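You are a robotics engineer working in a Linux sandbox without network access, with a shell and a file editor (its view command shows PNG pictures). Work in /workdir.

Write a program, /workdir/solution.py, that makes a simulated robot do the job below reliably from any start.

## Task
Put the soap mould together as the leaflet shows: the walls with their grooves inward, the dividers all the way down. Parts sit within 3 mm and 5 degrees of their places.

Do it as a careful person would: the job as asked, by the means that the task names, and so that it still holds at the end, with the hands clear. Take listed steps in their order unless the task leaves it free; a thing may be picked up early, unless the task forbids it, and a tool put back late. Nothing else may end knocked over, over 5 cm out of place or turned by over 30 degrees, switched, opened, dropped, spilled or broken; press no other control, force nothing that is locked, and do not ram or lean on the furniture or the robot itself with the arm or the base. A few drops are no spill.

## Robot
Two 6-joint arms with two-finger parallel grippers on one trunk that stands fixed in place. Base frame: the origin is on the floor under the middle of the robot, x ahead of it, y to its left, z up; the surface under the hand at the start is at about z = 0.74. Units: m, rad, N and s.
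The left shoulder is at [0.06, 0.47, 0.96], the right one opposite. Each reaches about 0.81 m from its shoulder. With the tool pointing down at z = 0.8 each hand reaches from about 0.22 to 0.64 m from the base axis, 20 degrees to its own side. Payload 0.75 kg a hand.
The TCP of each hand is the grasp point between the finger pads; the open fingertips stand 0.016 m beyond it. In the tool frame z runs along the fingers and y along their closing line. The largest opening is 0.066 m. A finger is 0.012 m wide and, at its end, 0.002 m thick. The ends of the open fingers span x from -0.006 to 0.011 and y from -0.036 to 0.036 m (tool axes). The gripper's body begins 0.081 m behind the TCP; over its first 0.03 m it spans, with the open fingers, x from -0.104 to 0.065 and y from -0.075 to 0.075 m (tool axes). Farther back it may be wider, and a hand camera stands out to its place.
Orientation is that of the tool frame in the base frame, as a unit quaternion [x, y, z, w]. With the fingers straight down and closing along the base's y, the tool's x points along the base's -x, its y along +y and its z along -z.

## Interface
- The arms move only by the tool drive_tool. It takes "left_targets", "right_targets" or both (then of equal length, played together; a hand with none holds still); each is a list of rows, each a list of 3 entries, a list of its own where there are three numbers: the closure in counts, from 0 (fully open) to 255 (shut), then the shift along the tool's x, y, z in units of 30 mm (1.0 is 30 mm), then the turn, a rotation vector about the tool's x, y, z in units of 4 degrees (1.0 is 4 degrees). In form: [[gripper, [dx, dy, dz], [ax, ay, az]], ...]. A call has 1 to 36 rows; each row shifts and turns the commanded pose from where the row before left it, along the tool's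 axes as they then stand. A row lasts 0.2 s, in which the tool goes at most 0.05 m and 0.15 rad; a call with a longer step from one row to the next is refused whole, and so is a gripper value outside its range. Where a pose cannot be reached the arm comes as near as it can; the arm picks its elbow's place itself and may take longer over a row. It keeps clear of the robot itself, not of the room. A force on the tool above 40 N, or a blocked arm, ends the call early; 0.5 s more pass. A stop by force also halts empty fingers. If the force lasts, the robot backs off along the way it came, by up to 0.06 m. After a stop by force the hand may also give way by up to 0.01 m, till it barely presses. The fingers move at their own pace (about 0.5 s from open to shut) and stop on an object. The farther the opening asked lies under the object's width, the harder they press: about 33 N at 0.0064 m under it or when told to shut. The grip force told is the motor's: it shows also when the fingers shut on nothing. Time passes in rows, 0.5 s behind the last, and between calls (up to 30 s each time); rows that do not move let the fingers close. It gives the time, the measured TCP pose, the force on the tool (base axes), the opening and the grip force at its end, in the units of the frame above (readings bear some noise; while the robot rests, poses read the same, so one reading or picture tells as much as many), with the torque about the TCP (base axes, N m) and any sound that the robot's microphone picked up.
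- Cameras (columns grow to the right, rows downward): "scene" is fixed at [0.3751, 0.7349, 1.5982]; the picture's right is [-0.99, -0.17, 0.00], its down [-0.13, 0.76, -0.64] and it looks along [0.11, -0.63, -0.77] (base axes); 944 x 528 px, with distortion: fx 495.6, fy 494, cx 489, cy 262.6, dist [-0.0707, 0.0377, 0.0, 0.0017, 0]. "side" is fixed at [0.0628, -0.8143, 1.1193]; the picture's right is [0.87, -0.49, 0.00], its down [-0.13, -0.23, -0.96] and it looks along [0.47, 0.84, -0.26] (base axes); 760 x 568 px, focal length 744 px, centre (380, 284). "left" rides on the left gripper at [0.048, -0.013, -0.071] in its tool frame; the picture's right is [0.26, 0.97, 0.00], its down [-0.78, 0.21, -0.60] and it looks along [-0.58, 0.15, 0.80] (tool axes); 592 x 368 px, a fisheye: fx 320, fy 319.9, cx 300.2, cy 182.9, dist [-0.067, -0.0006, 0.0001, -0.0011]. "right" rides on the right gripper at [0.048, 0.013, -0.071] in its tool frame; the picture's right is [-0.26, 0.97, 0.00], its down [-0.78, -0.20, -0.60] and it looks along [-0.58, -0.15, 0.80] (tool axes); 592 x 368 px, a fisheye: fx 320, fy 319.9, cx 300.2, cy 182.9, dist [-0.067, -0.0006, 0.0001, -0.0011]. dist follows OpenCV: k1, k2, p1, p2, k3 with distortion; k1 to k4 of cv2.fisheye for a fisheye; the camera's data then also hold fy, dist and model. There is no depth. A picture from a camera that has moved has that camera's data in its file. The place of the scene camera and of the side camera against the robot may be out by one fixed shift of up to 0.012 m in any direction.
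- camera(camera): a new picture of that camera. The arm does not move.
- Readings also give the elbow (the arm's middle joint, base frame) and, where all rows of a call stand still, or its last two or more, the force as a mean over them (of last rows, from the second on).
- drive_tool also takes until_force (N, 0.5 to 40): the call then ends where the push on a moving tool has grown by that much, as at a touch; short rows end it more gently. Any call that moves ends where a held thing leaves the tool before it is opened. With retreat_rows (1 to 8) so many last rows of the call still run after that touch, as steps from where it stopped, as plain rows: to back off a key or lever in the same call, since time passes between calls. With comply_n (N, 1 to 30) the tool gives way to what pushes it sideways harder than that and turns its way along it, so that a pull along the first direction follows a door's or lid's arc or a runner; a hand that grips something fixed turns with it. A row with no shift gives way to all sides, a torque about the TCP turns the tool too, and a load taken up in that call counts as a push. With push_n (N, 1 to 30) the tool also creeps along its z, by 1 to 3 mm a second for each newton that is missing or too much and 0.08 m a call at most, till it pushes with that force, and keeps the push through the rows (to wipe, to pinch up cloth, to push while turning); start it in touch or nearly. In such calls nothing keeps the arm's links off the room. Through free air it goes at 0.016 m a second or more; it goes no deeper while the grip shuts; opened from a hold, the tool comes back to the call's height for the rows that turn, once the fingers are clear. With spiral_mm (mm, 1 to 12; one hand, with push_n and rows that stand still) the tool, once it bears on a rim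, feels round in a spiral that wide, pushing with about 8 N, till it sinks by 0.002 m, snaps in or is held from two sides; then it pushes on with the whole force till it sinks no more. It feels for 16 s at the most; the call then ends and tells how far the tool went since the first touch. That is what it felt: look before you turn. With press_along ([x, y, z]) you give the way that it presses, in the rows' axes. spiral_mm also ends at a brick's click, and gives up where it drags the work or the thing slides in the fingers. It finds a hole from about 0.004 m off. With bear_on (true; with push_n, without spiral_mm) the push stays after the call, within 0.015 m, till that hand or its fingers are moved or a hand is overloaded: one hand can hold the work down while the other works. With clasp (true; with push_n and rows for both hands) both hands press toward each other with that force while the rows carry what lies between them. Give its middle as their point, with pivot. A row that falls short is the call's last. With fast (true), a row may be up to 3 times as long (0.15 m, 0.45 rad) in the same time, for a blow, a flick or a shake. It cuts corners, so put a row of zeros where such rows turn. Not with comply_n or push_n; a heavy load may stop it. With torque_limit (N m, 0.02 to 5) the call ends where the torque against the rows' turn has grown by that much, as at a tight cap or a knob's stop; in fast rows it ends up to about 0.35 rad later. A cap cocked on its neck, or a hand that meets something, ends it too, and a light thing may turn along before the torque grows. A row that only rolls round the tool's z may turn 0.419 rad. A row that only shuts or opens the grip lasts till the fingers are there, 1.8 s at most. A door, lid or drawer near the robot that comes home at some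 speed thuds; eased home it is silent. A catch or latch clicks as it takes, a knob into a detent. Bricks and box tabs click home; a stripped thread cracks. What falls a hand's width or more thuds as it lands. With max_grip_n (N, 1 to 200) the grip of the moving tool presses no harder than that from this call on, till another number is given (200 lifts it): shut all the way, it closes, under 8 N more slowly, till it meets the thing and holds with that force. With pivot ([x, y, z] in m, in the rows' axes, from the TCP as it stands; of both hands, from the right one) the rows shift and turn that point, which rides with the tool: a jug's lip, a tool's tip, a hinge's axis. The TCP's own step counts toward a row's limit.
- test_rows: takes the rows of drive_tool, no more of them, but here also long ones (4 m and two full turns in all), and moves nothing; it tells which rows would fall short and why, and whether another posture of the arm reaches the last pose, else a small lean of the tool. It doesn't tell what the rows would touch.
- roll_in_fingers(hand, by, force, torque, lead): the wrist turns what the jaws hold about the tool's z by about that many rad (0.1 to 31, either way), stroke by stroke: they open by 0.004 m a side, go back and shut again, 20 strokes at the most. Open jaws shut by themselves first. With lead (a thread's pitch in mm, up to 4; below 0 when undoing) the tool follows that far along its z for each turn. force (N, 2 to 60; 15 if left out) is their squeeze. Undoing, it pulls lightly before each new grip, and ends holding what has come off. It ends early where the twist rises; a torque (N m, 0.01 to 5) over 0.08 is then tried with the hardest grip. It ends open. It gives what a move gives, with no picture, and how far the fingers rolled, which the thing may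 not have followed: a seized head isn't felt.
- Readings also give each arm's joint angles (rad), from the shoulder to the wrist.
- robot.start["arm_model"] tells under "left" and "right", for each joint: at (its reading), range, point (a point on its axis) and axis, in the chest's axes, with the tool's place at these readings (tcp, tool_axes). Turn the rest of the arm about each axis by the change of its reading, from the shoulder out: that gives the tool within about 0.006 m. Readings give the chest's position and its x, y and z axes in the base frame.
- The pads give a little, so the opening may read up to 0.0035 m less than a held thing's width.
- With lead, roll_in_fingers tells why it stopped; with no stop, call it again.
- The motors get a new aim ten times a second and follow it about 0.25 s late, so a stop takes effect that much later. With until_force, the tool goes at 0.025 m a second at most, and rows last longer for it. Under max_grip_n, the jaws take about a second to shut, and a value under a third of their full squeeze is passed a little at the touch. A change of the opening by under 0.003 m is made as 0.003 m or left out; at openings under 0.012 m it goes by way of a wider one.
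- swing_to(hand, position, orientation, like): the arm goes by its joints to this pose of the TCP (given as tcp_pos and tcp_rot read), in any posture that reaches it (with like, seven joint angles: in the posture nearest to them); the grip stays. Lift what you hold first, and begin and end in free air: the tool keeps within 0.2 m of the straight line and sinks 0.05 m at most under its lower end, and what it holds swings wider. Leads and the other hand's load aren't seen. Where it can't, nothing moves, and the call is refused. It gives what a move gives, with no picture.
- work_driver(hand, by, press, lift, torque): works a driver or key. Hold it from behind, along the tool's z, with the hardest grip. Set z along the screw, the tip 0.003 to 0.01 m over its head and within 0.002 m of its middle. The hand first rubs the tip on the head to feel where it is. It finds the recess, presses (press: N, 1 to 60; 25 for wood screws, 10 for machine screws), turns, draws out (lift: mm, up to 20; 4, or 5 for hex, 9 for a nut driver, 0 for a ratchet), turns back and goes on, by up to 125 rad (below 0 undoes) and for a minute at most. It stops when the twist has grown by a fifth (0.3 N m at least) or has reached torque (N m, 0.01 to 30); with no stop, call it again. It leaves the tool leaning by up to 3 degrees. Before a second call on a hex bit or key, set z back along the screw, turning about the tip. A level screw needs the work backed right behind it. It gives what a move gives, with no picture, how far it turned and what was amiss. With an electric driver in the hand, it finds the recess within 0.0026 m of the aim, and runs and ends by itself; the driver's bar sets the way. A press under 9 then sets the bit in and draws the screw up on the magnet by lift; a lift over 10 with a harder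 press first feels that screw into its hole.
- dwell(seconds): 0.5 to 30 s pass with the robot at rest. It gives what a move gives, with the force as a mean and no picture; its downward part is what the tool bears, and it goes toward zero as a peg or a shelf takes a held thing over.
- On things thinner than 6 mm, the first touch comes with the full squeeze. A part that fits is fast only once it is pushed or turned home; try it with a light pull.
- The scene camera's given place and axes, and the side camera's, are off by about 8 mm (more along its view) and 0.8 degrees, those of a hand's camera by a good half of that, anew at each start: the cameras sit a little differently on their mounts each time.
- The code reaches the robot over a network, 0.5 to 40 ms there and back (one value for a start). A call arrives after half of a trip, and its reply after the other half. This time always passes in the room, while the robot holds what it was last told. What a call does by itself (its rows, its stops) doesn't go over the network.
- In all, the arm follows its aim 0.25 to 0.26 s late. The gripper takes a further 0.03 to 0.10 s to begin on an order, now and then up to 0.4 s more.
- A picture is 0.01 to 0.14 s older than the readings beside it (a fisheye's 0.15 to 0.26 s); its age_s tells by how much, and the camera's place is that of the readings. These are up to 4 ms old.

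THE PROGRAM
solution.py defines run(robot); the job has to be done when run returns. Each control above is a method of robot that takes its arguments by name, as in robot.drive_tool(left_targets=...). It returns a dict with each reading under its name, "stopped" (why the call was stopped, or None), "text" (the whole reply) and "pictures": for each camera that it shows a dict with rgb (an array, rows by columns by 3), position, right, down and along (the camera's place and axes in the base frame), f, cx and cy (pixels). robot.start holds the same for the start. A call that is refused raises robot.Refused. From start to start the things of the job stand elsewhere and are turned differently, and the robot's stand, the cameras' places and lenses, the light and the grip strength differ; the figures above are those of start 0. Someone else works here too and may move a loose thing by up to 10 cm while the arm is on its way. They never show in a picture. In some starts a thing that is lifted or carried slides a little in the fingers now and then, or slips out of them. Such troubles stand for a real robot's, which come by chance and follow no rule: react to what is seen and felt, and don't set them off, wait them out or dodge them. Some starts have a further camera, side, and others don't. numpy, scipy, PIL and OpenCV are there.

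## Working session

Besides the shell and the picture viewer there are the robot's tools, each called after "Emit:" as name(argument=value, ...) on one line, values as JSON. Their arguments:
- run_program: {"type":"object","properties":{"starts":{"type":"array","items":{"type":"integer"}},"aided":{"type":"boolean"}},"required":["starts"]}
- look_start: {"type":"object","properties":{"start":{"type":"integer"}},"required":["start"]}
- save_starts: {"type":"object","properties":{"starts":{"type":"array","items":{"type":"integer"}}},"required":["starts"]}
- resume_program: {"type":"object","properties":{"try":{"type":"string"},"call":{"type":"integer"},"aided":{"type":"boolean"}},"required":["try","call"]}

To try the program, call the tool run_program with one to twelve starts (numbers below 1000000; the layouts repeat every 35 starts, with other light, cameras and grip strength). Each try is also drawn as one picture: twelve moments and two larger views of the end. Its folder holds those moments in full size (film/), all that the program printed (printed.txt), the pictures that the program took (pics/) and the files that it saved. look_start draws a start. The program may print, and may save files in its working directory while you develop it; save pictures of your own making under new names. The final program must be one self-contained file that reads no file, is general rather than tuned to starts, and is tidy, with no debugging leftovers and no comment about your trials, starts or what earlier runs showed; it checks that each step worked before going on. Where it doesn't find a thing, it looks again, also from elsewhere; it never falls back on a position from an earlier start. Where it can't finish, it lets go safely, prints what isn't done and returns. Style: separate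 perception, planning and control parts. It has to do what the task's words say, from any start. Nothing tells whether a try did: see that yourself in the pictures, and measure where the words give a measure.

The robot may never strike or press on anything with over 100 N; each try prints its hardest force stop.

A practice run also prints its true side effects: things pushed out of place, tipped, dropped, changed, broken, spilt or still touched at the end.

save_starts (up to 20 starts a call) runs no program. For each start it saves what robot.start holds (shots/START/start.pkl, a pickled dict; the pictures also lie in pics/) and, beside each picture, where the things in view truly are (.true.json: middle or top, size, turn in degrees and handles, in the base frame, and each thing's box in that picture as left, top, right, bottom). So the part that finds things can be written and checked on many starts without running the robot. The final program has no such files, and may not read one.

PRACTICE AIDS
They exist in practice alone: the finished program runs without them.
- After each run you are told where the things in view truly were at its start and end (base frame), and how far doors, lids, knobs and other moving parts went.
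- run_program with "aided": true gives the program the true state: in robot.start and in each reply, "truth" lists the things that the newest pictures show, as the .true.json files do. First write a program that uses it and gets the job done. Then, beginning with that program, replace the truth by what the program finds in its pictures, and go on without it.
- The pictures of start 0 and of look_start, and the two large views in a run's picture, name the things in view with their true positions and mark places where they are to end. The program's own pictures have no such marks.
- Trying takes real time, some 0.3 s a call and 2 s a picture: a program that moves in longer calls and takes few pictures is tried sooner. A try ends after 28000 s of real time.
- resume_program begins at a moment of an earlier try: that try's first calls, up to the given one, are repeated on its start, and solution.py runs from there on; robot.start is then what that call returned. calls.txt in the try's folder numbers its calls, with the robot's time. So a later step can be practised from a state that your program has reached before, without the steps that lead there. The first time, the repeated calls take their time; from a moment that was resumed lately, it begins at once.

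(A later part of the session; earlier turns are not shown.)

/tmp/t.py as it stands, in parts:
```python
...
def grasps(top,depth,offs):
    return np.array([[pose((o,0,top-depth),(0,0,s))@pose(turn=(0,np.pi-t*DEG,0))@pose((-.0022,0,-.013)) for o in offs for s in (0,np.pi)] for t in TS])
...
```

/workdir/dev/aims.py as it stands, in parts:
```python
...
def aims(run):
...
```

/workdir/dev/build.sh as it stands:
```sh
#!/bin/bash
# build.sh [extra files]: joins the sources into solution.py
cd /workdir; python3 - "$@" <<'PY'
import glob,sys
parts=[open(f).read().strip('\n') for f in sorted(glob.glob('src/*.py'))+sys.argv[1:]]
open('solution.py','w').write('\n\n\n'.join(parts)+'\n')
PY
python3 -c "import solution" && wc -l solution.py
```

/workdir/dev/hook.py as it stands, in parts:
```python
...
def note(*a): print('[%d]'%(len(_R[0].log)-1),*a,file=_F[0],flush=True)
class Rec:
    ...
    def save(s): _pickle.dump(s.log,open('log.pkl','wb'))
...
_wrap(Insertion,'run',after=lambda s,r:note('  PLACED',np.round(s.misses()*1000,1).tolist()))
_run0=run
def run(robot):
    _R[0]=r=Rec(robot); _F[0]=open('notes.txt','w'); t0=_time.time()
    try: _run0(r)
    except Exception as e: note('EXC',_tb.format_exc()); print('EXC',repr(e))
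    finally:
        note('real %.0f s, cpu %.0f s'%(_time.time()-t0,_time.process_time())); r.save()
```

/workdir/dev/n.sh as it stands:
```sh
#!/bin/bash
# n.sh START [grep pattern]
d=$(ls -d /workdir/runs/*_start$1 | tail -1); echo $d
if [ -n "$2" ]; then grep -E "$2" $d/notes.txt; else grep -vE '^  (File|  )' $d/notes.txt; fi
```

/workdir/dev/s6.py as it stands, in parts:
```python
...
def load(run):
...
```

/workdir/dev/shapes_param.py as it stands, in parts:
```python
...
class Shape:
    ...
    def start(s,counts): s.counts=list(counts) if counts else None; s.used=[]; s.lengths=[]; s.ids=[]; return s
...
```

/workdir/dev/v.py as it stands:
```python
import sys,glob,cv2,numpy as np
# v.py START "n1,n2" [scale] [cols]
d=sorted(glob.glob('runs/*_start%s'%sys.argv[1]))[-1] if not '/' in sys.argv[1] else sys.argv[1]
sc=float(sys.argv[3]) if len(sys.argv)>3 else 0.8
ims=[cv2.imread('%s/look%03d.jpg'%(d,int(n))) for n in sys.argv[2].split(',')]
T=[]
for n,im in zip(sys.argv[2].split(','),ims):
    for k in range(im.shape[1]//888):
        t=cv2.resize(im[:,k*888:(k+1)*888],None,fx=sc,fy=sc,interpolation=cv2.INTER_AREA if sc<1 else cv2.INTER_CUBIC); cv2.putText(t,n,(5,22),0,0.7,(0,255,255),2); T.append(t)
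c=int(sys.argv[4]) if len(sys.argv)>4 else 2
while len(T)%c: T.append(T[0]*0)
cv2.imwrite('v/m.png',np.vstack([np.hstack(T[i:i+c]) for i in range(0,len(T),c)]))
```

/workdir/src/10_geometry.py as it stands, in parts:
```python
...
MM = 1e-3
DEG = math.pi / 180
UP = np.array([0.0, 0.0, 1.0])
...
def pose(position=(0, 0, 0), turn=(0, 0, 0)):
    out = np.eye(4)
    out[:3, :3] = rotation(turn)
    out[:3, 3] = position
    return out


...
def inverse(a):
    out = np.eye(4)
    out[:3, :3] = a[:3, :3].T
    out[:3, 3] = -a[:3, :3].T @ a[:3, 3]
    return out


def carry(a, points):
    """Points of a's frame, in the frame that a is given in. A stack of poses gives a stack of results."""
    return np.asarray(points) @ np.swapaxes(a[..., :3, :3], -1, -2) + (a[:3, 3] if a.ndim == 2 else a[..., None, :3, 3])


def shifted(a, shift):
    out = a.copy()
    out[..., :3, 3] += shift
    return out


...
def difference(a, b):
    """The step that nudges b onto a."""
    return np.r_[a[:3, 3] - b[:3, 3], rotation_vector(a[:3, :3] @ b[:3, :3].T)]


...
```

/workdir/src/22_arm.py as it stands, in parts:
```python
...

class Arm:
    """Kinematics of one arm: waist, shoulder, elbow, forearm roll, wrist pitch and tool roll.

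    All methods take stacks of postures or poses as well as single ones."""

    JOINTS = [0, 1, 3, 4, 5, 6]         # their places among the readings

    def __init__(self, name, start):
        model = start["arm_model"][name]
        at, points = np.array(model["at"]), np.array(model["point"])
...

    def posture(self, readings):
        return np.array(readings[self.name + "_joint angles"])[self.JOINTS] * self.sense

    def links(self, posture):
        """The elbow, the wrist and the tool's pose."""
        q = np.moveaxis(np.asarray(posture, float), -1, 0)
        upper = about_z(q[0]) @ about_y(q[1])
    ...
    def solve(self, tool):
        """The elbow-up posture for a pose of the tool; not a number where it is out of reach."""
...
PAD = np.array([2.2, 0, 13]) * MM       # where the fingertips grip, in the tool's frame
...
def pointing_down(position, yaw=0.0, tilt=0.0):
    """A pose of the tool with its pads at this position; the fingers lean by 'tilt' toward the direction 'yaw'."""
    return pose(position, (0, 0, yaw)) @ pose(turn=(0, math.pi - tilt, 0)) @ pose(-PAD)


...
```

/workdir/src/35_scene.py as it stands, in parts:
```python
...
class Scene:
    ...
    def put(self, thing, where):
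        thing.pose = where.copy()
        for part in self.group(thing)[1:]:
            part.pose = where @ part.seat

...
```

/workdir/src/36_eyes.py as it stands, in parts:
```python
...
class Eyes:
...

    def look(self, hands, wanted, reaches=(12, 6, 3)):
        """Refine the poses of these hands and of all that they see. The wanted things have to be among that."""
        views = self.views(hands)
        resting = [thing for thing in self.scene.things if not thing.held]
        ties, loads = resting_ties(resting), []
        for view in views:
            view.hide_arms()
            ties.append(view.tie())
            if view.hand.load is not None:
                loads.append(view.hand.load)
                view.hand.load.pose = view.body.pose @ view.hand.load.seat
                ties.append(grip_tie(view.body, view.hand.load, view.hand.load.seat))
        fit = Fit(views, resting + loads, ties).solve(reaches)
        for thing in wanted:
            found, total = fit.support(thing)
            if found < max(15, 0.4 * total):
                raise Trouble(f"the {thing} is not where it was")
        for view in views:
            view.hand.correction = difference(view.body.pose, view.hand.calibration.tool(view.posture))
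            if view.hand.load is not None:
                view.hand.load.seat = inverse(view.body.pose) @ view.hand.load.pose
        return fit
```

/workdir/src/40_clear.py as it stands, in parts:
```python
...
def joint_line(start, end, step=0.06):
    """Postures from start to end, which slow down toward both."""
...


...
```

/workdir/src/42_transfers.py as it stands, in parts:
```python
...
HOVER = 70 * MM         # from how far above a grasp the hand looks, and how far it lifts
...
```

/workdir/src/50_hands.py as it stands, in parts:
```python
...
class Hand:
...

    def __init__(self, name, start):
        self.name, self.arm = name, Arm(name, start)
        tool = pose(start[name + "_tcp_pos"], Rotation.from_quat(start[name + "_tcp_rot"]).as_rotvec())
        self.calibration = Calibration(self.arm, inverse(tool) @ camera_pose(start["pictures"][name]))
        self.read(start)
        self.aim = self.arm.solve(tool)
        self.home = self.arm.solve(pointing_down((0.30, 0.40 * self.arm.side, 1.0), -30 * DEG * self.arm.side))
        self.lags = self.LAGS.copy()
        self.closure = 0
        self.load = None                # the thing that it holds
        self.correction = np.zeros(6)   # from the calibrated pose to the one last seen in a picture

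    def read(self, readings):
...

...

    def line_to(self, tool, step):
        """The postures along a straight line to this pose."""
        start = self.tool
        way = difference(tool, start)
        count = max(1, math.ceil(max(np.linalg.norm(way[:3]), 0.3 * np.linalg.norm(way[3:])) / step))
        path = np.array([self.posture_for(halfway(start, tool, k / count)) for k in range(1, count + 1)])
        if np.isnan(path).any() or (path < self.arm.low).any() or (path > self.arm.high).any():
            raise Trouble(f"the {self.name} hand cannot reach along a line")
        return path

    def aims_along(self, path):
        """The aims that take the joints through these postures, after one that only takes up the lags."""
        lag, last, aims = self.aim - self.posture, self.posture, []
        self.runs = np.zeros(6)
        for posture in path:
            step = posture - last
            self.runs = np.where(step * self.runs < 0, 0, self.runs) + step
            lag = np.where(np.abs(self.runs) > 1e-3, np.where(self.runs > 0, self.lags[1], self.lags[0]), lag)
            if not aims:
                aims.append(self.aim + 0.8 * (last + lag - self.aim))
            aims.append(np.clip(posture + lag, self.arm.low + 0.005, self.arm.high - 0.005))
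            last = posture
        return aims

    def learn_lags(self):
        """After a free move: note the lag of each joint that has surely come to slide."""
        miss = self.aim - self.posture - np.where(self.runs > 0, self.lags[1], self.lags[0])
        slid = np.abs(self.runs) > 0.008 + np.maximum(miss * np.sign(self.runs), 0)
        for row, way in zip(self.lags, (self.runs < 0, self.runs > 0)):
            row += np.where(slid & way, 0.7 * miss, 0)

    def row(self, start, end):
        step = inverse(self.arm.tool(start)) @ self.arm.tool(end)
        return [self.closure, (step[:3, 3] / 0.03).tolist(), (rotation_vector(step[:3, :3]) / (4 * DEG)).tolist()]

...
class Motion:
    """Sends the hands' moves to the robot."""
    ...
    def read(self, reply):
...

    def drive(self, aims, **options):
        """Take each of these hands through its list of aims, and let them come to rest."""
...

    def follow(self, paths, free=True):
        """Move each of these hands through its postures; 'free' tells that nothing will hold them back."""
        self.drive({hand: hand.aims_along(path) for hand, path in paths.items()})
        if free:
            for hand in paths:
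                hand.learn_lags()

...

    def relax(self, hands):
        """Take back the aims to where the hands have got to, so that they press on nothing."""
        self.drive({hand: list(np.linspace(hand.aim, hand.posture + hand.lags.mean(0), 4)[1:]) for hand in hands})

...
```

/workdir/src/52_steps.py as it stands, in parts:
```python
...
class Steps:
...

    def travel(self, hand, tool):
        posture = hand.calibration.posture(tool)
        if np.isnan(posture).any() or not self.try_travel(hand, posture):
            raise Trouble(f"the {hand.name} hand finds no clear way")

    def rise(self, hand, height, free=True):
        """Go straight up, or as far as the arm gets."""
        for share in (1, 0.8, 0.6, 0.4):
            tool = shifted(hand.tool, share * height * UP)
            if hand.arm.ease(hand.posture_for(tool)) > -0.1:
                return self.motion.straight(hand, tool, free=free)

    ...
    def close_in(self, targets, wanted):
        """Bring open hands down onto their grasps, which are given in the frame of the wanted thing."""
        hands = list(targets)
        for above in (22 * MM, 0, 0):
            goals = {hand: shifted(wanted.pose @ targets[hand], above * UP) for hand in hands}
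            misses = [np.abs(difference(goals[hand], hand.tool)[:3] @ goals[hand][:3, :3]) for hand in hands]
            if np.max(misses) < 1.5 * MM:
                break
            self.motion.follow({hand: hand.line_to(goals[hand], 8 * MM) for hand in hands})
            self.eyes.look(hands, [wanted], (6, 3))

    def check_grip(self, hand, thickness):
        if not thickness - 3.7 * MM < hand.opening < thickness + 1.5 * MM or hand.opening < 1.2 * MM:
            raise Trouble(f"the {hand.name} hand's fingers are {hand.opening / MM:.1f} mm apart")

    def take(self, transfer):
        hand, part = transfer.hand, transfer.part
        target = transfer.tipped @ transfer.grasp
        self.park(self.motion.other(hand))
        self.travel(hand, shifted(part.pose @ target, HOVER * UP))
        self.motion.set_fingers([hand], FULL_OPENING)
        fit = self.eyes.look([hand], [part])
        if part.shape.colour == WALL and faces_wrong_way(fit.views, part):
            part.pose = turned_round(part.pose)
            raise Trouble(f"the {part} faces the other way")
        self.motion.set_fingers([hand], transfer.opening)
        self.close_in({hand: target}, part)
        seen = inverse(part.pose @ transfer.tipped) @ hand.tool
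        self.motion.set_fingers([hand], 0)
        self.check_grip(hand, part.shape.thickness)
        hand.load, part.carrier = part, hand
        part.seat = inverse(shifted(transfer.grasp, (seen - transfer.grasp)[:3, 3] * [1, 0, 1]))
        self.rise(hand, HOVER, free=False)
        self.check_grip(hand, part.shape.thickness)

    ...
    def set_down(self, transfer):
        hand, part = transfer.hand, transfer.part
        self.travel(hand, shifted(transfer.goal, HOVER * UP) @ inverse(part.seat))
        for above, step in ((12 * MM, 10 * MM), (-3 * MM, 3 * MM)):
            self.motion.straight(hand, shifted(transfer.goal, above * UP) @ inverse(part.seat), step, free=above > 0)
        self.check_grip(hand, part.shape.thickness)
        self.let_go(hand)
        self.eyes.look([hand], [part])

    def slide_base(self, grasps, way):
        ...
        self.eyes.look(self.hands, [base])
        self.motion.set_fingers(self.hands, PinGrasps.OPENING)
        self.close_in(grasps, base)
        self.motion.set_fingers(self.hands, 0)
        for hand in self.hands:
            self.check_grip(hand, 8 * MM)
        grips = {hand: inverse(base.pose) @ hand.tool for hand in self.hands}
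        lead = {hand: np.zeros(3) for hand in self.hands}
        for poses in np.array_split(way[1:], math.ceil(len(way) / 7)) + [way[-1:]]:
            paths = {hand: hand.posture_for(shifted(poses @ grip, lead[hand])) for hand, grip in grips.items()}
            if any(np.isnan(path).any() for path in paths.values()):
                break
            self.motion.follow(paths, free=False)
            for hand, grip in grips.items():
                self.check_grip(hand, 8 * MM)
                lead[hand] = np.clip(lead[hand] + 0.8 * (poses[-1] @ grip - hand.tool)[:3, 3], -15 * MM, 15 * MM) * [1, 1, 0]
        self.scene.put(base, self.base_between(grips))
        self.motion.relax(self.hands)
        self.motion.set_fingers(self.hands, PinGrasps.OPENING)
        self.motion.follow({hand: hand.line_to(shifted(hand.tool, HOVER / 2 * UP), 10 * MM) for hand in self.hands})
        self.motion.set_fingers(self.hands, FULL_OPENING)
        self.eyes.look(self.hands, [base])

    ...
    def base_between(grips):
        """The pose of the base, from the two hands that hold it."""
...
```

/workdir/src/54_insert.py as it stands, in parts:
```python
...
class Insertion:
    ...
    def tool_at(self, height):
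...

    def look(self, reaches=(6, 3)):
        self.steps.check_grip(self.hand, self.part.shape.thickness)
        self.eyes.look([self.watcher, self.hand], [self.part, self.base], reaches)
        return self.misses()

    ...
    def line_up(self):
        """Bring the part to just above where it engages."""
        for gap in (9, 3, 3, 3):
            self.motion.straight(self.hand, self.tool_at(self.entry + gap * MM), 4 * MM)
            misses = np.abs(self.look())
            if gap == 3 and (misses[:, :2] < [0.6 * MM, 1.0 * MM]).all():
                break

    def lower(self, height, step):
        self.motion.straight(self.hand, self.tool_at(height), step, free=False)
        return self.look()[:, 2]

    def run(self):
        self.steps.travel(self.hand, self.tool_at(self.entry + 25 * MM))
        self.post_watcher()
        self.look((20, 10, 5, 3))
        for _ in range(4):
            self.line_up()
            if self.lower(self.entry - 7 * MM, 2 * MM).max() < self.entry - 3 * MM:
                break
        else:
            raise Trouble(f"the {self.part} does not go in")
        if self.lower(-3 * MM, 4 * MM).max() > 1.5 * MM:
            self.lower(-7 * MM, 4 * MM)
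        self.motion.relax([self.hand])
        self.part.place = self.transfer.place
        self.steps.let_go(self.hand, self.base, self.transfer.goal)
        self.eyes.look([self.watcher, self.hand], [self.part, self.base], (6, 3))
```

```bash
cd /workdir && python3 - <<'E'
s=open('src/22_arm.py').read()
s=s.replace('''    def posture(self, readings):
        return np.array(readings[self.name + "_joint angles"])[self.JOINTS] * self.sense
''','''    def posture(self, readings):
        """The joints' angles, from the tool's pose where that can be done: it is read more finely than they are."""
        coarse = np.array(readings[self.name + "_joint angles"])[self.JOINTS] * self.sense
        fine = self.solve(tool_reading(readings, self.name))
        return fine if np.abs(fine - coarse).max() < 0.03 else coarse
''')
s=s.replace('''class Arm:
''','''def tool_reading(readings, name):
    return pose(readings[name + "_tcp_pos"], Rotation.from_quat(readings[name + "_tcp_rot"]).as_rotvec())


class Arm:
''')
open('src/22_arm.py','w').write(s)
s=open('src/50_hands.py').read()
s=s.replace('''        tool = pose(start[name + "_tcp_pos"], Rotation.from_quat(start[name + "_tcp_rot"]).as_rotvec())
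''','''        tool = tool_reading(start, name)
''')
open('src/50_hands.py','w').write(s)
E
python3 dev/s6.py "[0,70,71,72,73,74]" 2>&1 | grep "res max" | cut -c1-70; python3 - <<'E'
import pickle
log=pickle.load(open('/workdir/runs/011_start0/log.pkl','rb'))
for i in (31,36,40,44):
    p=log[i][2]['pictures']['left']; print({k:v for k,v in p.items() if k in('position','right','age_s')}, [k for k in log[i][2]][:4])
E
```

```text
   res max [0.564 0.297 0.551] [0.219 0.14  0.114] [(0.5, 0.01), (0.44
   res max [0.519 0.358 0.682] [0.144 0.12  0.118] [(0.44, 0.01), (0.5
   res max [0.334 0.376 0.548] [0.119 0.077 0.127] [(0.61, 0.01), (0.4
   res max [0.419 0.674 0.84 ] [0.102 0.101 0.111] [(0.42, 0.02), (0.5
   res max [0.5   0.462 0.483] [0.116 0.093 0.133] [(0.41, 0.02), (0.5
   res max [0.559 0.733 0.57 ] [0.116 0.146 0.087] [(0.49, 0.01), (0.3
{'position': array([0.4926, 0.1255, 0.9201]), 'right': array([ 0.493 ,  0.8682, -0.0557]), 'age_s': 0.193} ['stopped', 'text', 'taken', 'truth']
{'position': array([0.4912, 0.1259, 0.8766]), 'right': array([ 0.499 ,  0.8648, -0.0551]), 'age_s': 0.202} ['stopped', 'text', 'taken', 'truth']
{'position': array([0.4905, 0.1277, 0.8525]), 'right': array([ 0.5057,  0.8616, -0.0447]), 'age_s': 0.221} ['stopped', 'text', 'taken', 'truth']
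{'position': array([0.4908, 0.1263, 0.8515]), 'right': array([ 0.5059,  0.8612, -0.0479]), 'age_s': 0.209} ['stopped', 'text', 'taken', 'truth']
```

```bash
cd /workdir && python3 - <<'E'
s=open('src/50_hands.py').read()
old=s[s.index("    def learn_lags(self):"):s.index("    def row(self")]
new='''    def learn_lags(self):
        """After a slow and free move: each joint that was to move rests at its lag, or beyond if it has stuck."""
        lag, way = self.aim - self.posture, np.sign(self.runs) * (np.abs(self.runs) > self.LEAST_RUNS)
        stuck = way * (self.posture - self.turning_points) < 1e-3
        for row, sign in zip(self.lags, (-1, 1)):
            row += np.where(way == sign, np.where(stuck, lag - row + 1.5e-3 * sign, 0.8 * (lag - row)), 0)

'''
s=s.replace(old,new)
s=s.replace('''        self.runs = np.zeros(6)
        for posture in path:
            step = posture - last
            self.runs = np.where(step * self.runs < 0, 0, self.runs) + step
            lag = np.where(np.abs(self.runs) > 1e-3,''','''        self.runs = np.zeros(6)
        for posture in path:
            step = posture - last
            self.runs = np.where(step * self.runs < 0, 0, self.runs) + step
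            self.turning_points = posture - self.runs
            lag = np.where(np.abs(self.runs) > self.LEAST_RUNS,''')
s=s.replace('''
    def __init__(self, name, start):
        self.name, self.arm''','''    LEAST_RUNS = np.array([0.7, 0.8, 1, 2, 1.5, 2.5]) * 1e-3                    # a joint is not asked to move by less

    def __init__(self, name, start):
        self.name, self.arm''')
old=s[s.index("    def follow(self"):s.index("    def relax(self")]
new='''    def follow(self, paths):
        """Move each of these hands through its postures."""
        self.drive({hand: hand.aims_along(path) for hand, path in paths.items()})

    def straight(self, hand, tool, step=10 * MM):
        self.follow({hand: hand.line_to(tool, step)})

    def reach(self, goals, step=8 * MM, tolerance=1 * MM, tries=5):
        """Move these hands straight through free air, and again till their readings show that they have arrived."""
        for _ in range(tries):
            goals = {hand: tool for hand, tool in goals.items() if hand.distance_to(tool) > tolerance}
            if not goals:
                break
            self.follow({hand: hand.line_to(tool, step) for hand, tool in goals.items()})
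            for hand in goals:
                hand.learn_lags()

'''
s=s.replace(old,new)
s=s.replace('''    def line_to(self, tool, step):''','''    def distance_to(self, tool):
        return np.linalg.norm(difference(tool, self.tool) * [1, 1, 0.6, 0.05, 0.05, 0.05])

    def line_to(self, tool, step):''')
open('src/50_hands.py','w').write(s)

s=open('src/52_steps.py').read()
old=s[s.index("        hands = list(targets)"):s.index("    def check_grip")]
new='''        for above in (22 * MM, 0):
            self.motion.reach({hand: shifted(wanted.pose @ target, above * UP) for hand, target in targets.items()})
            self.eyes.look(list(targets), [wanted])

'''
s=s.replace(old,new)
s=s.replace("def rise(self, hand, height, free=True):","def rise(self, hand, height):").replace("hand, tool, free=free)","hand, tool)").replace("self.rise(hand, HOVER, free=False)","self.rise(hand, HOVER)").replace(", step, free=above > 0)",", step)").replace("self.motion.follow(paths, free=False)","self.motion.follow(paths)\n            self.eyes.look(self.hands, [])")
s=s.replace("            self.eyes.look(self.hands, [])","            self.scene.put(base, self.base_between(grips))\n            self.eyes.look(self.hands, [], (24, 12, 6, 3))\n            note('   pins', *[(carry(inverse(h.tool) @ base.pose @ g, PAD) - PAD) * 1000 for h, g in grasps.items()], *[h.force for h in grasps])")
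s=s.replace("math.ceil(len(way) / 7)","math.ceil(len(way) / 3)")
open('src/52_steps.py','w').write(s)

s=open('src/54_insert.py').read()
s=s.replace("self.motion.straight(self.hand, self.tool_at(self.entry + gap * MM), 4 * MM)","self.motion.reach({self.hand: self.tool_at(self.entry + gap * MM)}, 4 * MM, 0.6 * MM)").replace(", step, free=False)",", step)").replace("reaches=(6, 3)","reaches=(12, 6, 3)").replace("[self.part, self.base], (6, 3))","[self.part, self.base])")
open('src/54_insert.py','w').write(s)
s=open('dev/hook.py').read()
s=s.replace("_run0=run","""_reach0=Motion.reach
def _reach(self,goals,*a,**k):
    L={h:[] for h in goals}; f0=self.follow
    def f(paths):
        f0(paths)
        for h in paths: L[h].append(np.round(difference(h.tool,goals[h])[:3]*1000,1).tolist()); _Q.append((h.name,h.load and h.load.shape.name,h.posture,h.aim,paths[h][-1],h.runs,h.turning_points,h.lags.copy()))
    self.follow=f
    try: _reach0(self,goals,*a,**k)
    finally: del self.follow
    for h in L: note('      reach',h.name[0],str(L[h]).replace(' ',''))
_Q=[]
Motion.reach=_reach
_run0=run""").replace("r.save()","r.save(); _pickle.dump(_Q,open('lags.pkl','wb'))")
open('dev/hook.py','w').write(s)
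E
sed -i "s/grep -vE '^  (File|  )'/grep -vE '^ '/" dev/n.sh; dev/build.sh dev/hook.py
```

```text
2159 solution.py
```

Emit:
run_program(starts=[0], aided=true)

```text
start 0: the program ran to its end; ended at 262 s after 219 calls; force stops 0; side effects: bars side is still touched; picture: runs/012_start0/film.png
truly, at the start (base frame, m): soap mould base middle [0.484, -0.012, 0.765], turned -165.0 degrees; long side wall middle [0.509, 0.175, 0.762], turned 6.0 degrees; short end wall middle [0.433, 0.435, 0.762], turned 17.0 degrees; long side wall middle [0.543, 0.262, 0.762], turned -11.0 degrees; short end wall middle [0.45, 0.352, 0.762], turned 17.0 degrees; long divider middle [0.482, -0.247, 0.768], turned 27.0 degrees; short divider middle [0.503, -0.288, 0.777], turned 27.0 degrees; short divider middle [0.524, -0.329, 0.777], turned 27.0 degrees; short divider middle [0.545, -0.37, 0.777], turned 27.0 degrees; divider rack middle [0.513, -0.308, 0.754], turned -63.0 degrees
truly, at the end (base frame, m): soap mould base middle [0.35, 0.029, 0.765], turned -180.0 degrees; long side wall middle [0.365, 0.116, 0.812], turned 1.0 degrees; short end wall middle [0.433, 0.435, 0.762], turned 17.0 degrees; long side wall middle [0.543, 0.262, 0.762], turned -11.0 degrees; short end wall middle [0.45, 0.352, 0.762], turned 17.0 degrees; long divider middle [0.482, -0.247, 0.768], turned 27.0 degrees; short divider middle [0.503, -0.288, 0.777], turned 27.0 degrees; short divider middle [0.524, -0.329, 0.777], turned 27.0 degrees; short divider middle [0.545, -0.37, 0.777], turned 27.0 degrees
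EXC Trouble('the side wall does not go in')
```

```bash
cd /workdir && dev/n.sh 0 | cut -c1-190
```

```text
/workdir/runs/012_start0
[0] LOOK ROUND
[27] SLIDE [ 0.48 -0.01] 15 -> [0.35 0.03] 0
[32]   look base 269/269 corr l[-0.6 -0.7 -0.5] r[ 0.7  0.  -1.2]
[38]       reach l [[0.7,0.4,0.8],[-2.2,1.0,-4.9],[-3.8,0.1,-5.8],[-2.0,-0.1,-1.6],[0.4,-0.5,4.1]]
[38]       reach r [[-0.9,1.0,0.2],[-1.8,-1.9,-3.1],[-3.4,-4.9,-3.9],[0.9,0.9,0.6],[-0.5,2.3,1.1]]
[41]   look base 154/216 corr l[ 0.1  0.1 -0.5] r[-0.2 -0.2 -0.6]
[44]       reach l [[-0.2,0.0,2.2],[-0.2,-0.1,0.5]]
[44]       reach r [[-2.8,-2.9,-1.8],[2.0,1.0,1.5],[0.4,-0.3,0.4]]
[47]   look base 148/233 corr l[ 0.   0.3 -0.2] r[ 0.1 -0.2 -0.8]
[47]   closed in [-1.08  1.04 -0.1 ] [-0.37  0.52  0.49]
[52]   look  corr l[ 0.5 -0.5 -1.8] r[-0.5  0.5 -0.3]
[52]    pins [-3.46 -0.35 -3.51] [-0.88 -0.54  0.21] [12.3 -7.5 -7.2] [ 7.4  5.9 -1.3]
[56]   look  corr l[-0.4 -0.1 -0.9] r[ 0.3 -0.1 -1.7]
[56]    pins [-5.09  0.13 -4.01] [-2.33 -0.22 -2.21] [11.7 -6.2 -8.1] [ 5.4  5.  -3.2]
[60]   look  corr l[-0.6  0.6 -0.6] r[-0.1 -0.4 -1. ]
[60]    pins [-6.39  0.87 -4.27] [-4.21 -0.93 -0.46] [11.5 -6.2 -9. ] [ 4.3  6.3 -3.4]
[64]   look  corr l[-0.7  0.9 -0.5] r[-0.1 -0.4 -1. ]
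[64]    pins [-6.49  0.86 -4.11] [-4.83 -1.01 -0.25] [12.2 -5.7 -9.4] [ 1.6  5.1 -1.1]
[68]   look  corr l[-0.6  1.1 -0.5] r[-0.  -0.7 -0.8]
[68]    pins [-6.37  0.83 -4.18] [-5.31 -1.02 -1.02] [14.8 -2.9 -9.7] [-2.4 -9.6  2.5]
[72]   look  corr l[-0.6  0.9 -0.5] r[-0.1 -0.5 -0.4]
[72]    pins [-5.89  0.79 -4.44] [-6.26 -1.17 -2.85] [ 14.6  -0.5 -10. ] [ -2.6 -13.8   4.3]
[76]   look  corr l[-0.5  0.8 -0.6] r[-0.3 -0.5 -0.9]
[76]    pins [-5.37  0.45 -4.75] [-6.08 -1.11 -3.56] [ 11.7   3.9 -10.4] [ -6.  -18.3   5.3]
[83]   look base 241/287 corr l[-1.4 -0.1  0.1] r[ 1.5 -0.1 -2. ]
[83]   slid, off by [ 0.21 -0.28] 0.1
[83] TAKE left side wall 0 c1.6 off-13 tilt-0 lean0
[87]   look side  181/251 corr l[-0.3  0.4 -0.8]
[93]       reach l [[0.3,-0.9,1.4],[-0.2,0.8,-1.5],[-0.4,1.0,-2.1],[-1.8,0.9,-1.9],[3.6,-0.4,2.4]]
[95]   look side  232/267 corr l[-0.  -0.4 -0.6]
[100]       reach l [[0.5,-2.7,1.3],[-0.7,-0.8,-0.7],[-0.5,1.9,-0.3],[-2.0,-0.6,-4.1],[1.1,-0.6,1.6]]
[102]   look side  221/261 corr l[ 0.3 -0.1 -0.6]
[102]   closed in [-1.5  -0.54  1.9 ]
[104]   taken w21.5 grip [1.5 0.  1.9]
[109]   look side  402/444 base 156/201 corr r[-1.2 -0.2 -2.4] l[-2.3 -0.8  0.1]
[109]     miss x-13.8 y5.4,-1.3 z22.3,30.0 roll1.5 grip [2.  0.2 0.8] [-0.6  0.7  0.1] sd [0.29 0.34 0.34] F [-1.  1. -0.]
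[114]       reach l [[-0.1,0.8,1.9],[1.0,0.7,1.0],[0.4,-0.7,0.2],[-0.8,0.9,-0.3],[0.2,0.6,-1.9]]
[117]   look side  404/468 base 144/184 corr r[ 0.  -0.4 -2.3] l[-1.  -0.4  0.1]
[117]     miss x0.9 y1.2,0.3 z7.5,7.4 roll0.0 grip [1.7 0.2 0.8] [-0.8  0.6  0.2] sd [0.31 0.36 0.33] F [-7.  6. -0.]
[119]       reach l [[0.3,0.8,-0.1],[0.1,0.4,0.2]]
[122]   look side  397/435 base 110/152 corr r[ 0.2 -0.5 -2.4] l[-1.2 -1.1  0.2]
[122]     miss x-1.0 y-1.0,0.7 z1.2,5.9 roll-0.5 grip [1.7 0.  0.6] [-0.2  1.6  0.2] sd [0.31 0.37 0.34] F [ 3. -2. -5.]
[127]       reach l [[0.8,-0.7,1.2],[1.5,-1.3,1.0],[-1.0,0.0,0.6],[-0.9,-0.2,1.0],[1.2,-0.5,1.5]]
[130]   look side  413/468 base 106/148 corr r[ 0.3 -0.5 -3.1] l[-0.6 -0.2 -0.1]
[130]     miss x1.6 y-0.6,-0.2 z3.3,5.1 roll-0.3 grip [2.2 0.  0.8] [-0.1  2.   0.2] sd [0.31 0.37 0.34] F [ 5. -5. -4.]
[135]       reach l [[1.1,-0.1,0.7],[0.4,-0.3,0.3],[-0.9,0.4,0.1],[-0.0,1.1,-0.6],[-0.4,-0.6,0.0]]
[138]   look side  387/429 base 99/151 corr r[ 0.6 -0.2 -2.8] l[-0.4  0.1 -0.1]
[138]     miss x0.4 y-2.2,-0.0 z1.9,4.4 roll-0.1 grip [2.2 0.  0.9] [0.  2.5 0.1] sd [0.3  0.37 0.35] F [-5.  7.  1.]
[142]   look side  385/421 base 115/151 corr r[ 0.5  0.1 -3. ] l[-1.   0.2 -0.1]
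[142]     miss x1.4 y-6.1,-2.5 z0.4,5.5 roll-0.6 grip [1.9 0.1 0.4] [-0.5  2.8  0. ] sd [0.29 0.37 0.36] F [ 3. -4. 19.]
[147]       reach l [[-0.2,0.4,1.1],[-0.1,-1.2,-1.5],[-2.3,1.9,-1.4],[-1.7,1.3,-0.2],[-0.6,0.3,-0.3]]
[150]   look side  371/423 base 139/191 corr r[ 1.   0.3 -2.4] l[-0.8  0.3 -0.2]
[150]     miss x0.1 y0.0,0.1 z9.3,7.3 roll0.1 grip [1.9 0.2 0.7] [-0.7  2.7  0.1] sd [0.31 0.37 0.34] F [-6.  6. -1.]
[155]       reach l [[-0.8,-1.2,-0.4],[1.1,0.1,-0.3],[-0.4,0.9,0.1],[1.6,-2.5,0.3],[-0.3,-0.1,-0.5]]
[158]   look side  381/416 base 104/156 corr r[ 0.7  0.3 -2.7] l[-0.6  0.3 -0.4]
[158]     miss x0.0 y-1.0,0.3 z0.8,4.4 roll-0.8 grip [2.1 0.1 0.7] [-0.3  3.1  0. ] sd [0.3  0.36 0.36] F [ 6. -6. -4.]
[163]       reach l [[-0.8,1.1,0.1],[1.0,0.6,0.6],[1.6,0.7,-0.2],[1.4,-0.6,-0.3],[0.1,0.6,0.1]]
[166]   look side  382/418 base 111/153 corr r[ 0.2 -0.3 -3.2] l[-1.2 -0.8  0.1]
[166]     miss x-0.9 y0.8,0.6 z2.7,5.0 roll0.0 grip [1.8 0.  0.5] [-0.2  3.2  0. ] sd [0.32 0.36 0.35] F [ 6. -6. -5.]
[171]       reach l [[-0.7,0.9,1.1],[2.0,-0.7,0.0],[1.1,-0.3,-0.5],[-3.2,-0.9,-0.2],[0.3,0.7,-0.2]]
[174]   look side  406/450 base 95/148 corr r[ 0.7 -0.1 -3.1] l[-1.  -0.5  0.2]
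[174]     miss x1.1 y1.3,-0.7 z0.9,6.0 roll-0.4 grip [ 2.1 -0.1  0.5] [0.3 4.5 0.1] sd [0.35 0.38 0.36] F [ 5. -7. -4.]
[178]   look side  403/443 base 92/145 corr r[ 0.5 -0.3 -3.1] l[-0.4 -0.2  0.3]
[178]     miss x3.7 y-3.2,-1.7 z0.3,5.2 roll-0.2 grip [2.4 0.  0.4] [-0.2  4.8  0.1] sd [0.32 0.37 0.36] F [-5.  6. 14.]
[183]       reach l [[-0.8,-0.6,-2.1],[0.7,-0.9,1.9],[0.0,-0.0,-3.6],[-0.6,1.8,-0.1],[0.7,-0.9,1.6]]
[186]   look side  384/434 base 141/192 corr r[ 0.7  0.3 -2.6] l[-0.6 -0.1  0. ]
[186]     miss x0.7 y-1.5,-2.1 z10.2,10.4 roll0.0 grip [2.2 0.1 0.5] [-0.4  4.7  0.1] sd [0.31 0.36 0.34] F [-6.  7.  0.]
[188]       reach l [[0.5,0.1,0.7],[0.5,0.1,0.3]]
[191]   look side  380/429 base 100/152 corr r[ 0.4  0.1 -2.8] l[-0.5 -0.3  0.5]
[191]     miss x0.6 y-0.3,0.3 z2.3,4.9 roll-0.3 grip [2.4 0.1 0.5] [-0.2  5.2  0. ] sd [0.29 0.36 0.34] F [ 0. -1.  4.]
[195]   look side  393/427 base 121/150 corr r[ 0.4  0.2 -3.1] l[-0.8 -0.2  0.4]
[195]     miss x1.2 y-4.5,-1.4 z0.6,5.9 roll-0.5 grip [2.4 0.  0.1] [-0.4  5.8 -0. ] sd [0.28 0.36 0.36] F [-8. 10. 14.]
[196]       reach l [[-0.3,-0.2,-0.4]]
[199]   look side  361/429 base 141/191 corr r[ 0.7  0.3 -2.7] l[-0.4  0.1  0.2]
[199]     miss x0.9 y-0.6,-1.2 z8.7,8.6 roll-0.1 grip [2.6 0.1 0.3] [-0.6  5.8 -0. ] sd [0.31 0.36 0.34] F [ 0. -2. -6.]
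[204]       reach l [[-0.0,-0.7,-0.4],[-0.1,-1.0,-0.4],[-0.6,-0.8,1.5],[-0.4,0.6,0.0],[1.3,-1.2,0.2]]
[207]   look side  382/419 base 100/151 corr r[ 0.9  0.4 -2.8] l[-0.4  0.5  0.1]
[207]     miss x2.2 y-2.0,-1.0 z1.1,6.0 roll-0.7 grip [2.5 0.  0.3] [-0.2  6.5 -0.1] sd [0.31 0.37 0.35] F [-7.  7. -1.]
[212]       reach l [[1.6,-0.3,1.2],[-1.2,-1.5,1.4],[0.6,0.1,0.7],[0.6,0.1,0.6],[0.4,-0.1,-0.2]]
[215]   look side  369/396 base 120/150 corr r[ 0.3  0.1 -3.3] l[-0.6 -0.   0.2]
[215]     miss x0.2 y-0.3,-0.5 z0.1,5.5 roll-0.1 grip [3.  0.1 0.5] [-0.1  7.4  0.1] sd [0.3  0.37 0.35] F [-4.  4.  3.]
[219]   look side  368/404 base 101/145 corr r[ 1.   0.4 -2.8] l[-1.2 -0.1  0.1]
[219]     miss x0.8 y-2.5,-1.0 z0.8,5.5 roll-0.2 grip [ 2.3 -0.  -0.3] [-0.4  8.  -0.1] sd [0.34 0.36 0.37] F [-8.  8. 15.]
[219] EXC Traceback (most recent call last):
<run_path>.Trouble: the side wall does not go in

[219] real 274 s, cpu 24 s
```

```bash
cd /workdir && python3 dev/v.py 0 83,109,191
```

```text
(no output)
```

View /workdir/v/m.png

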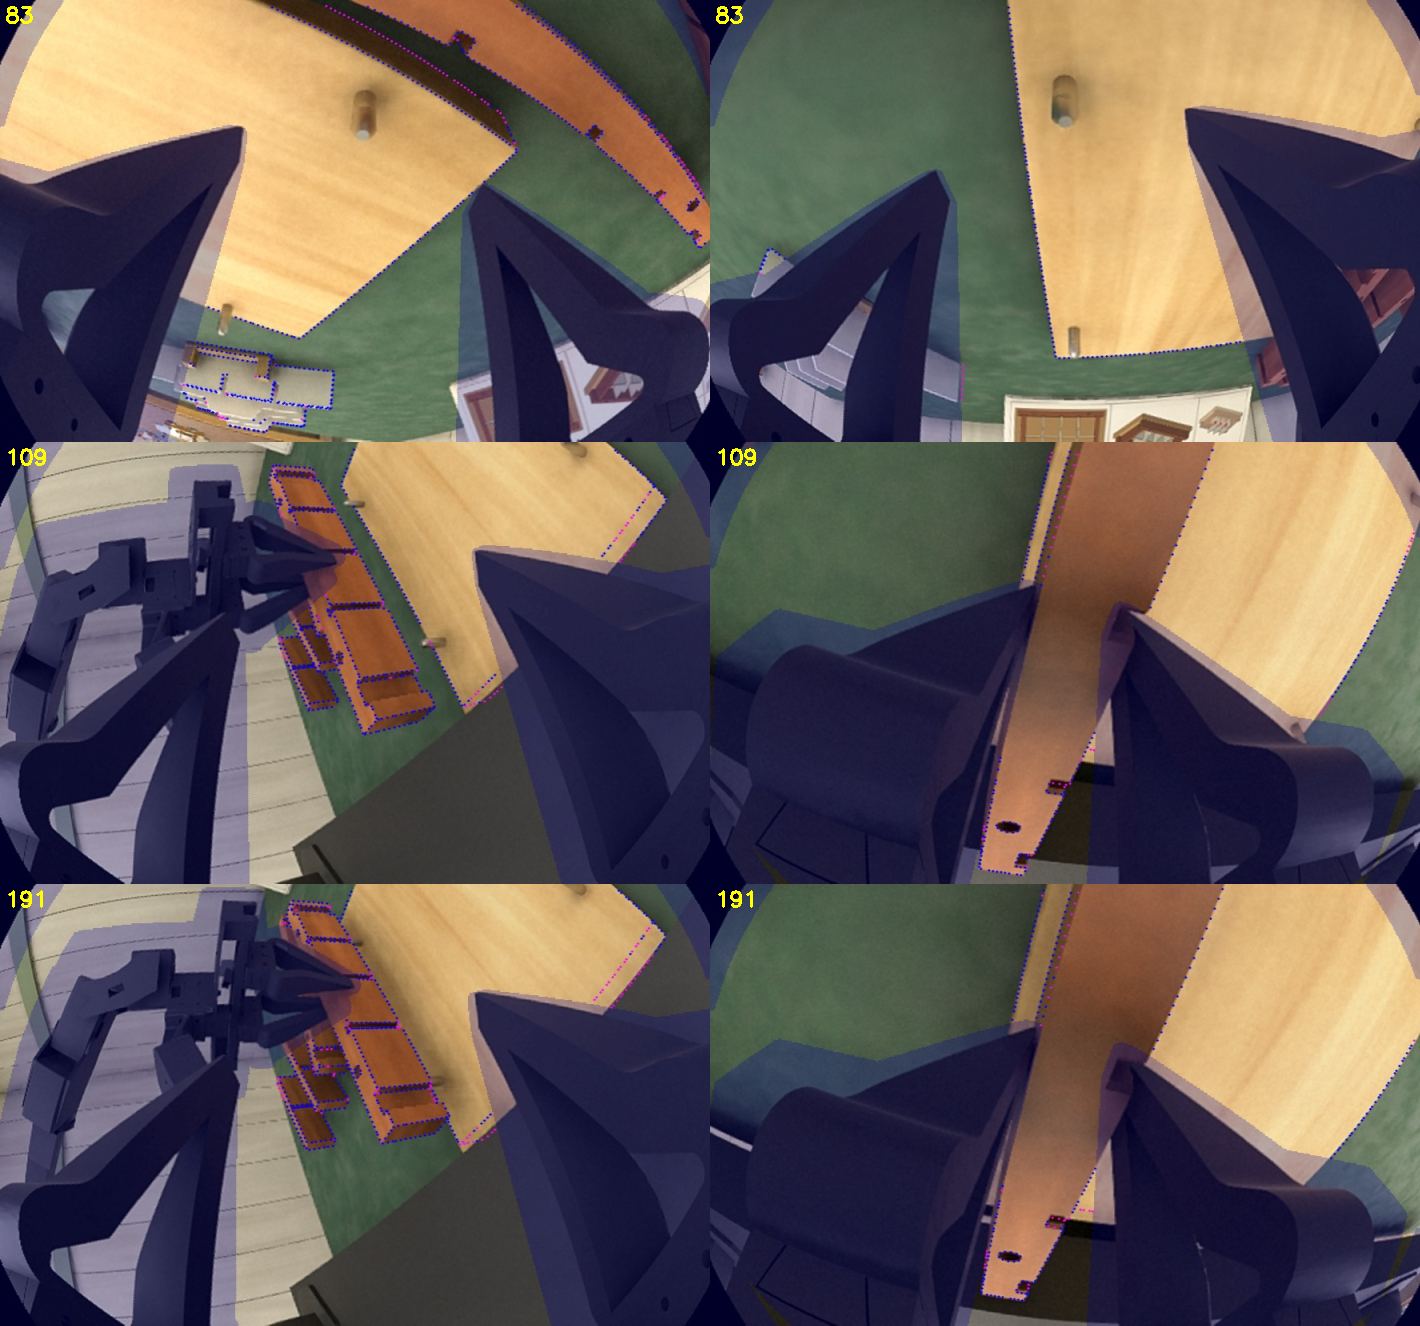

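```bash
cd /workdir && python3 - <<'E'
import pickle,numpy as np
Q=pickle.load(open('runs/012_start0/lags.pkl','rb'))
f=lambda a:' '.join('%4.0f'%v for v in a*1000)
last={}
for k,(h,l,q,a,t,runs,tp,lags) in enumerate(Q):
    if h=='left' and (k<10 or 25<k<48): print(k,'want',f(runs),'| dq',f(q-tp),'| lag',f(a-q),'| L-',f(lags[0]),'| L+',f(lags[1]))
E
```

```text
0 want    5   46   60   -2 -102   19 | dq    7   40   70   -3 -113   17 | lag    2   14    1    3    2    6 | L-   -3  -36    3   -2   -9   -5 | L+    3    8   11    3    0    4
2 want   -1    6  -10    1   11    2 | dq   -2   13   -9   -0   16    6 | lag   -3    5    2    4   -6    3 | L-   -3  -36    3   -2   -0   -5 | L+    2   13    3    3    0    6
4 want    0   -7   -1    1   -6   -3 | dq   -4   -3    9    4   -6  -12 | lag    1  -41   -7    2    0    3 | L-   -3  -36    3   -2   -0   -5 | L+    2    7    3    3   -4    6
6 want    4   -5   -9   -2    1    8 | dq    3   -1  -11   -5    9   11 | lag    3  -43    5    1   -8    3 | L-   -3  -40    3   -2    0    2 | L+    2    7    3    3   -4    6
8 want    1   -3    2    3   -8   -3 | dq    2  -10    1   -1   -6    3 | lag    2  -36    4    7   -2   -4 | L-   -3  -42    4    0    0    2 | L+    3    7    3    3   -4    4
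26 want    3    7   -4  -10    0   -0 | dq    6    2   -1  -12   -4    2 | lag    2   17  -13    1   -1   -0 | L-   -2  -33   -9   -1   -6   -5 | L+    5   13    9    6   -1    2
27 want   -3    4   -4    1    4   -2 | dq   -5    6   -7    5    6   -5 | lag   -0   15  -11   -3   -2    3 | L-   -2  -33  -15    0   -6   -5 | L+    2   17    9    6   -1    2
28 want    2   -2    4   -3   -2    3 | dq   -1   -7   14    2  -12   -1 | lag    4  -28   -1   -5    4    7 | L-   -0  -33  -11    0   -6   -5 | L+    2   15    9    6   -2    2
29 want    2    5  -11   -5   10    4 | dq    5    6   -5  -10    1   11 | lag    3   15  -18   -1    7    2 | L-   -0  -29  -11   -6    2   -5 | L+    6   15    1    6   -2    8
30 want   -3    8    4   -1  -12   -5 | dq   -1    9    3   -0   -8   -4 | lag   -2   14    2   -1   -2   -6 | L-   -0  -29  -16   -2    2   -5 | L+    3   15    1    6    9    3
31 want   -2   -1    1   -0   -4   -0 | dq   -2   -1    0    2   -1   -3 | lag   -2  -29    3   -3   -4   -3 | L-   -2  -29  -16   -2   -1   -5 | L+    3   14    2    6    9    3
32 want    6   13  -23   -8   26   15 | dq    6   15  -30   -6   33   16 | lag    3   12   -9   -3    2    1 | L-   -2  -31  -16   -2   -5   -5 | L+    3   14    5    6    9    3
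33 want   -0   -2    7   -1   -7   -2 | dq    1   -1    3   -1   -9   -1 | lag    2  -31    9   -3   -3   -0 | L-   -2  -31  -10   -3   -5   -5 | L+    3   13    5    6    3    1
34 want   -1   -0    4    0    2   -1 | dq   -2   -5   11   -0   -3    0 | lag   -0  -27    2   -3    8   -1 | L-   -2  -31  -10   -3   -4   -5 | L+    3   13    8    6    3    1
35 want    1    5   -6    0    5   -1 | dq   -0    6  -11    1   16   -3 | lag    5   12   -5   -3   -1    0 | L-   -0  -31  -10   -3   -4   -5 | L+    3   13    3    6   10    1
36 want    2   -1    5   -0  -11    2 | dq    4    0   -2   -3   -4    1 | lag    4  -32   11   -1  -11    1 | L-   -0  -31   -6   -3   -4   -5 | L+    7   12    3    6    1    1
37 want   -1    3   -1   -2    6    1 | dq   -1    4   -6    1    9   -2 | lag   -1   11   -2   -6   -2    2 | L-   -0  -34   -6   -3  -10   -5 | L+    5   12   13    6    1    1
38 want   -0   -1    4   -3   -3    3 | dq    0   -1    4   -5   -4   -1 | lag   -2  -34   13   -6   -9    5 | L-   -2  -34   -3   -8  -10   -5 | L+    5   11   13    6   -2    1
39 want   -1    0    1    2    1    4 | dq   -1   -6   11   -1  -10    4 | lag   -2  -27    3   -3    2    6 | L-   -2  -34   -3   -6   -9   -5 | L+    5   11   13    6   -2    7
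40 want    0    6  -11    3   11   -1 | dq   -1    3   -2    8    2    3 | lag   -2   15  -11    1    8    2 | L-   -4  -34   -3   -6   -9   -5 | L+    5   11   13    6   -2    6
41 want    1    4   -9   -5    9   -4 | dq   -2    5  -11   -4   11  -14 | lag    0   13   -8   -8    4    5 | L-   -4  -34  -10   -6   -9   -5 | L+    5   14   13    2    6    6
42 want    7   -9   -8   -5   38   20 | dq    8  -11   -9   -7   42   22 | lag    4  -32   -7   -5   -0    4 | L-   -4  -34   -8   -7   -9    3 | L+    5   13   13    2    4    6
43 want   -1    2    1    2   -5   -2 | dq   -4    6   -1    5   -9    4 | lag   -1    9   -6   -1   -4   -2 | L-   -4  -32   -7   -6   -9    3 | L+    4   13   13    2    1    4
44 want    3   -4    2   -3    4   -6 | dq    2   -8   14   -4   -1   -4 | lag    5  -28    1   -5    6    1 | L-   -1  -32   -7   -6   -5    3 | L+    4   10   13   -0    1    4
45 want    1    4  -13    1    5   -2 | dq    0    0   -5    0    5   -4 | lag    5   14  -15   -4    8    3 | L-   -1  -29   -7   -5   -5    1 | L+    5   10    3   -0    7    4
46 want    1    4   -7    1    0    2 | dq    1    4   -6   -1    1    2 | lag    6   15  -15   -2    7    3 | L-   -1  -29  -13   -5   -5    1 | L+    7   15    3   -0    8    4
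47 want   -2    5   12    3  -23   -2 | dq   -6    7   10    5  -24   -3 | lag    2   13    5   -2   -5    6 | L-   -1  -29  -14   -5   -5    1 | L+    8   15    3   -0    8    4
```

```bash
cd /workdir && cat > dev/x8.py <<'E'
import pickle
def run(robot):
    M=Motion(robot); rng=np.random.default_rng(1); out=[]
    M.follow({h:joint_line(h.posture,h.home) for h in M.hands})
    spots=[((0.36,0.16,0.89),0,0),((0.47,0.14,0.89),-90,10),((0.23,0.14,0.89),-90,0)]
    for k,(p,yaw,tilt) in enumerate(spots):
        T={h:pointing_down((p[0],p[1]*h.arm.side,p[2]),yaw*DEG*h.arm.side,tilt*DEG) for h in M.hands}
        M.follow({h:joint_line(h.posture,h.arm.solve(shifted(T[h],0.03*UP))) for h in M.hands})
        for rep in range(7):
          for name,size,rows,down in (('A',1,3,1),('B',2,4,2),('C',1,8,5),('D',2,10,3)):
            G={h:shifted(T[h],rng.normal(0,2*MM,3)) for h in M.hands}; q={h:h.arm.solve(G[h]) for h in M.hands}; aims={}
            for h in M.hands:
                v=q[h]-h.arm.solve(shifted(G[h],0.01*UP)); sg=np.sign(h.arm.solve(T[h])-h.arm.solve(shifted(T[h],0.01*UP))+1e-4)
                s=sg*np.maximum(np.abs(v)*2,np.array([12,25,25,15,20,15])*1e-3)*size
                lag=np.where(sg>0,h.LAGS[1],h.LAGS[0]); back=np.where(sg<0,h.LAGS[1],h.LAGS[0])
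                aims[h]=list(np.linspace(h.aim,q[h]-s+back,4)[1:])+[q[h]-s+back]+list(np.linspace(q[h]-s+lag,q[h]+lag,rows+1))
            M.drive(aims)
            r={h:[k,name,h.name,q[h],h.aim,h.posture] for h in M.hands}
            M.drive({h:list(np.linspace(h.aim,h.aim+h.arm.solve(shifted(G[h],-0.01*UP))-q[h],down+1)[1:]) for h in M.hands})
            for h in M.hands: out.append(r[h]+[h.aim,h.posture])
    pickle.dump((out,[h.arm for h in M.hands]),open('x8.pkl','wb'))
E
sed -i 's/pickle.dump((out,\[h.arm for h in M.hands\])/pickle.dump((out,robot.start)/' dev/x8.py; dev/build.sh dev/x8.py
```

```text
2108 solution.py
```

Emit:
run_program(starts=[0], aided=true)

```text
start 0: the program ran to its end; ended at 408 s after 172 calls; force stops 0; side effects: none; picture: runs/013_start0/film.png
truly, at the start (base frame, m): soap mould base middle [0.484, -0.012, 0.765], turned -165.0 degrees; long side wall middle [0.509, 0.175, 0.762], turned 6.0 degrees; short end wall middle [0.433, 0.435, 0.762], turned 17.0 degrees; long side wall middle [0.543, 0.262, 0.762], turned -11.0 degrees; short end wall middle [0.45, 0.352, 0.762], turned 17.0 degrees; long divider middle [0.482, -0.247, 0.768], turned 27.0 degrees; short divider middle [0.503, -0.288, 0.777], turned 27.0 degrees; short divider middle [0.524, -0.329, 0.777], turned 27.0 degrees; short divider middle [0.545, -0.37, 0.777], turned 27.0 degrees; divider rack middle [0.513, -0.308, 0.754], turned -63.0 degrees
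truly, at the end (base frame, m): soap mould base middle [0.484, -0.012, 0.765], turned -165.0 degrees; long side wall middle [0.509, 0.175, 0.762], turned 6.0 degrees; short end wall middle [0.433, 0.435, 0.762], turned 17.0 degrees; long side wall middle [0.543, 0.262, 0.762], turned -11.0 degrees; short end wall middle [0.45, 0.352, 0.762], turned 17.0 degrees; long divider middle [0.482, -0.247, 0.768], turned 27.0 degrees; short divider middle [0.503, -0.288, 0.777], turned 27.0 degrees; short divider middle [0.524, -0.329, 0.777], turned 27.0 degrees; short divider middle [0.545, -0.37, 0.777], turned 27.0 degrees; divider rack middle [0.513, -0.308, 0.754], turned -63.0 degrees
```

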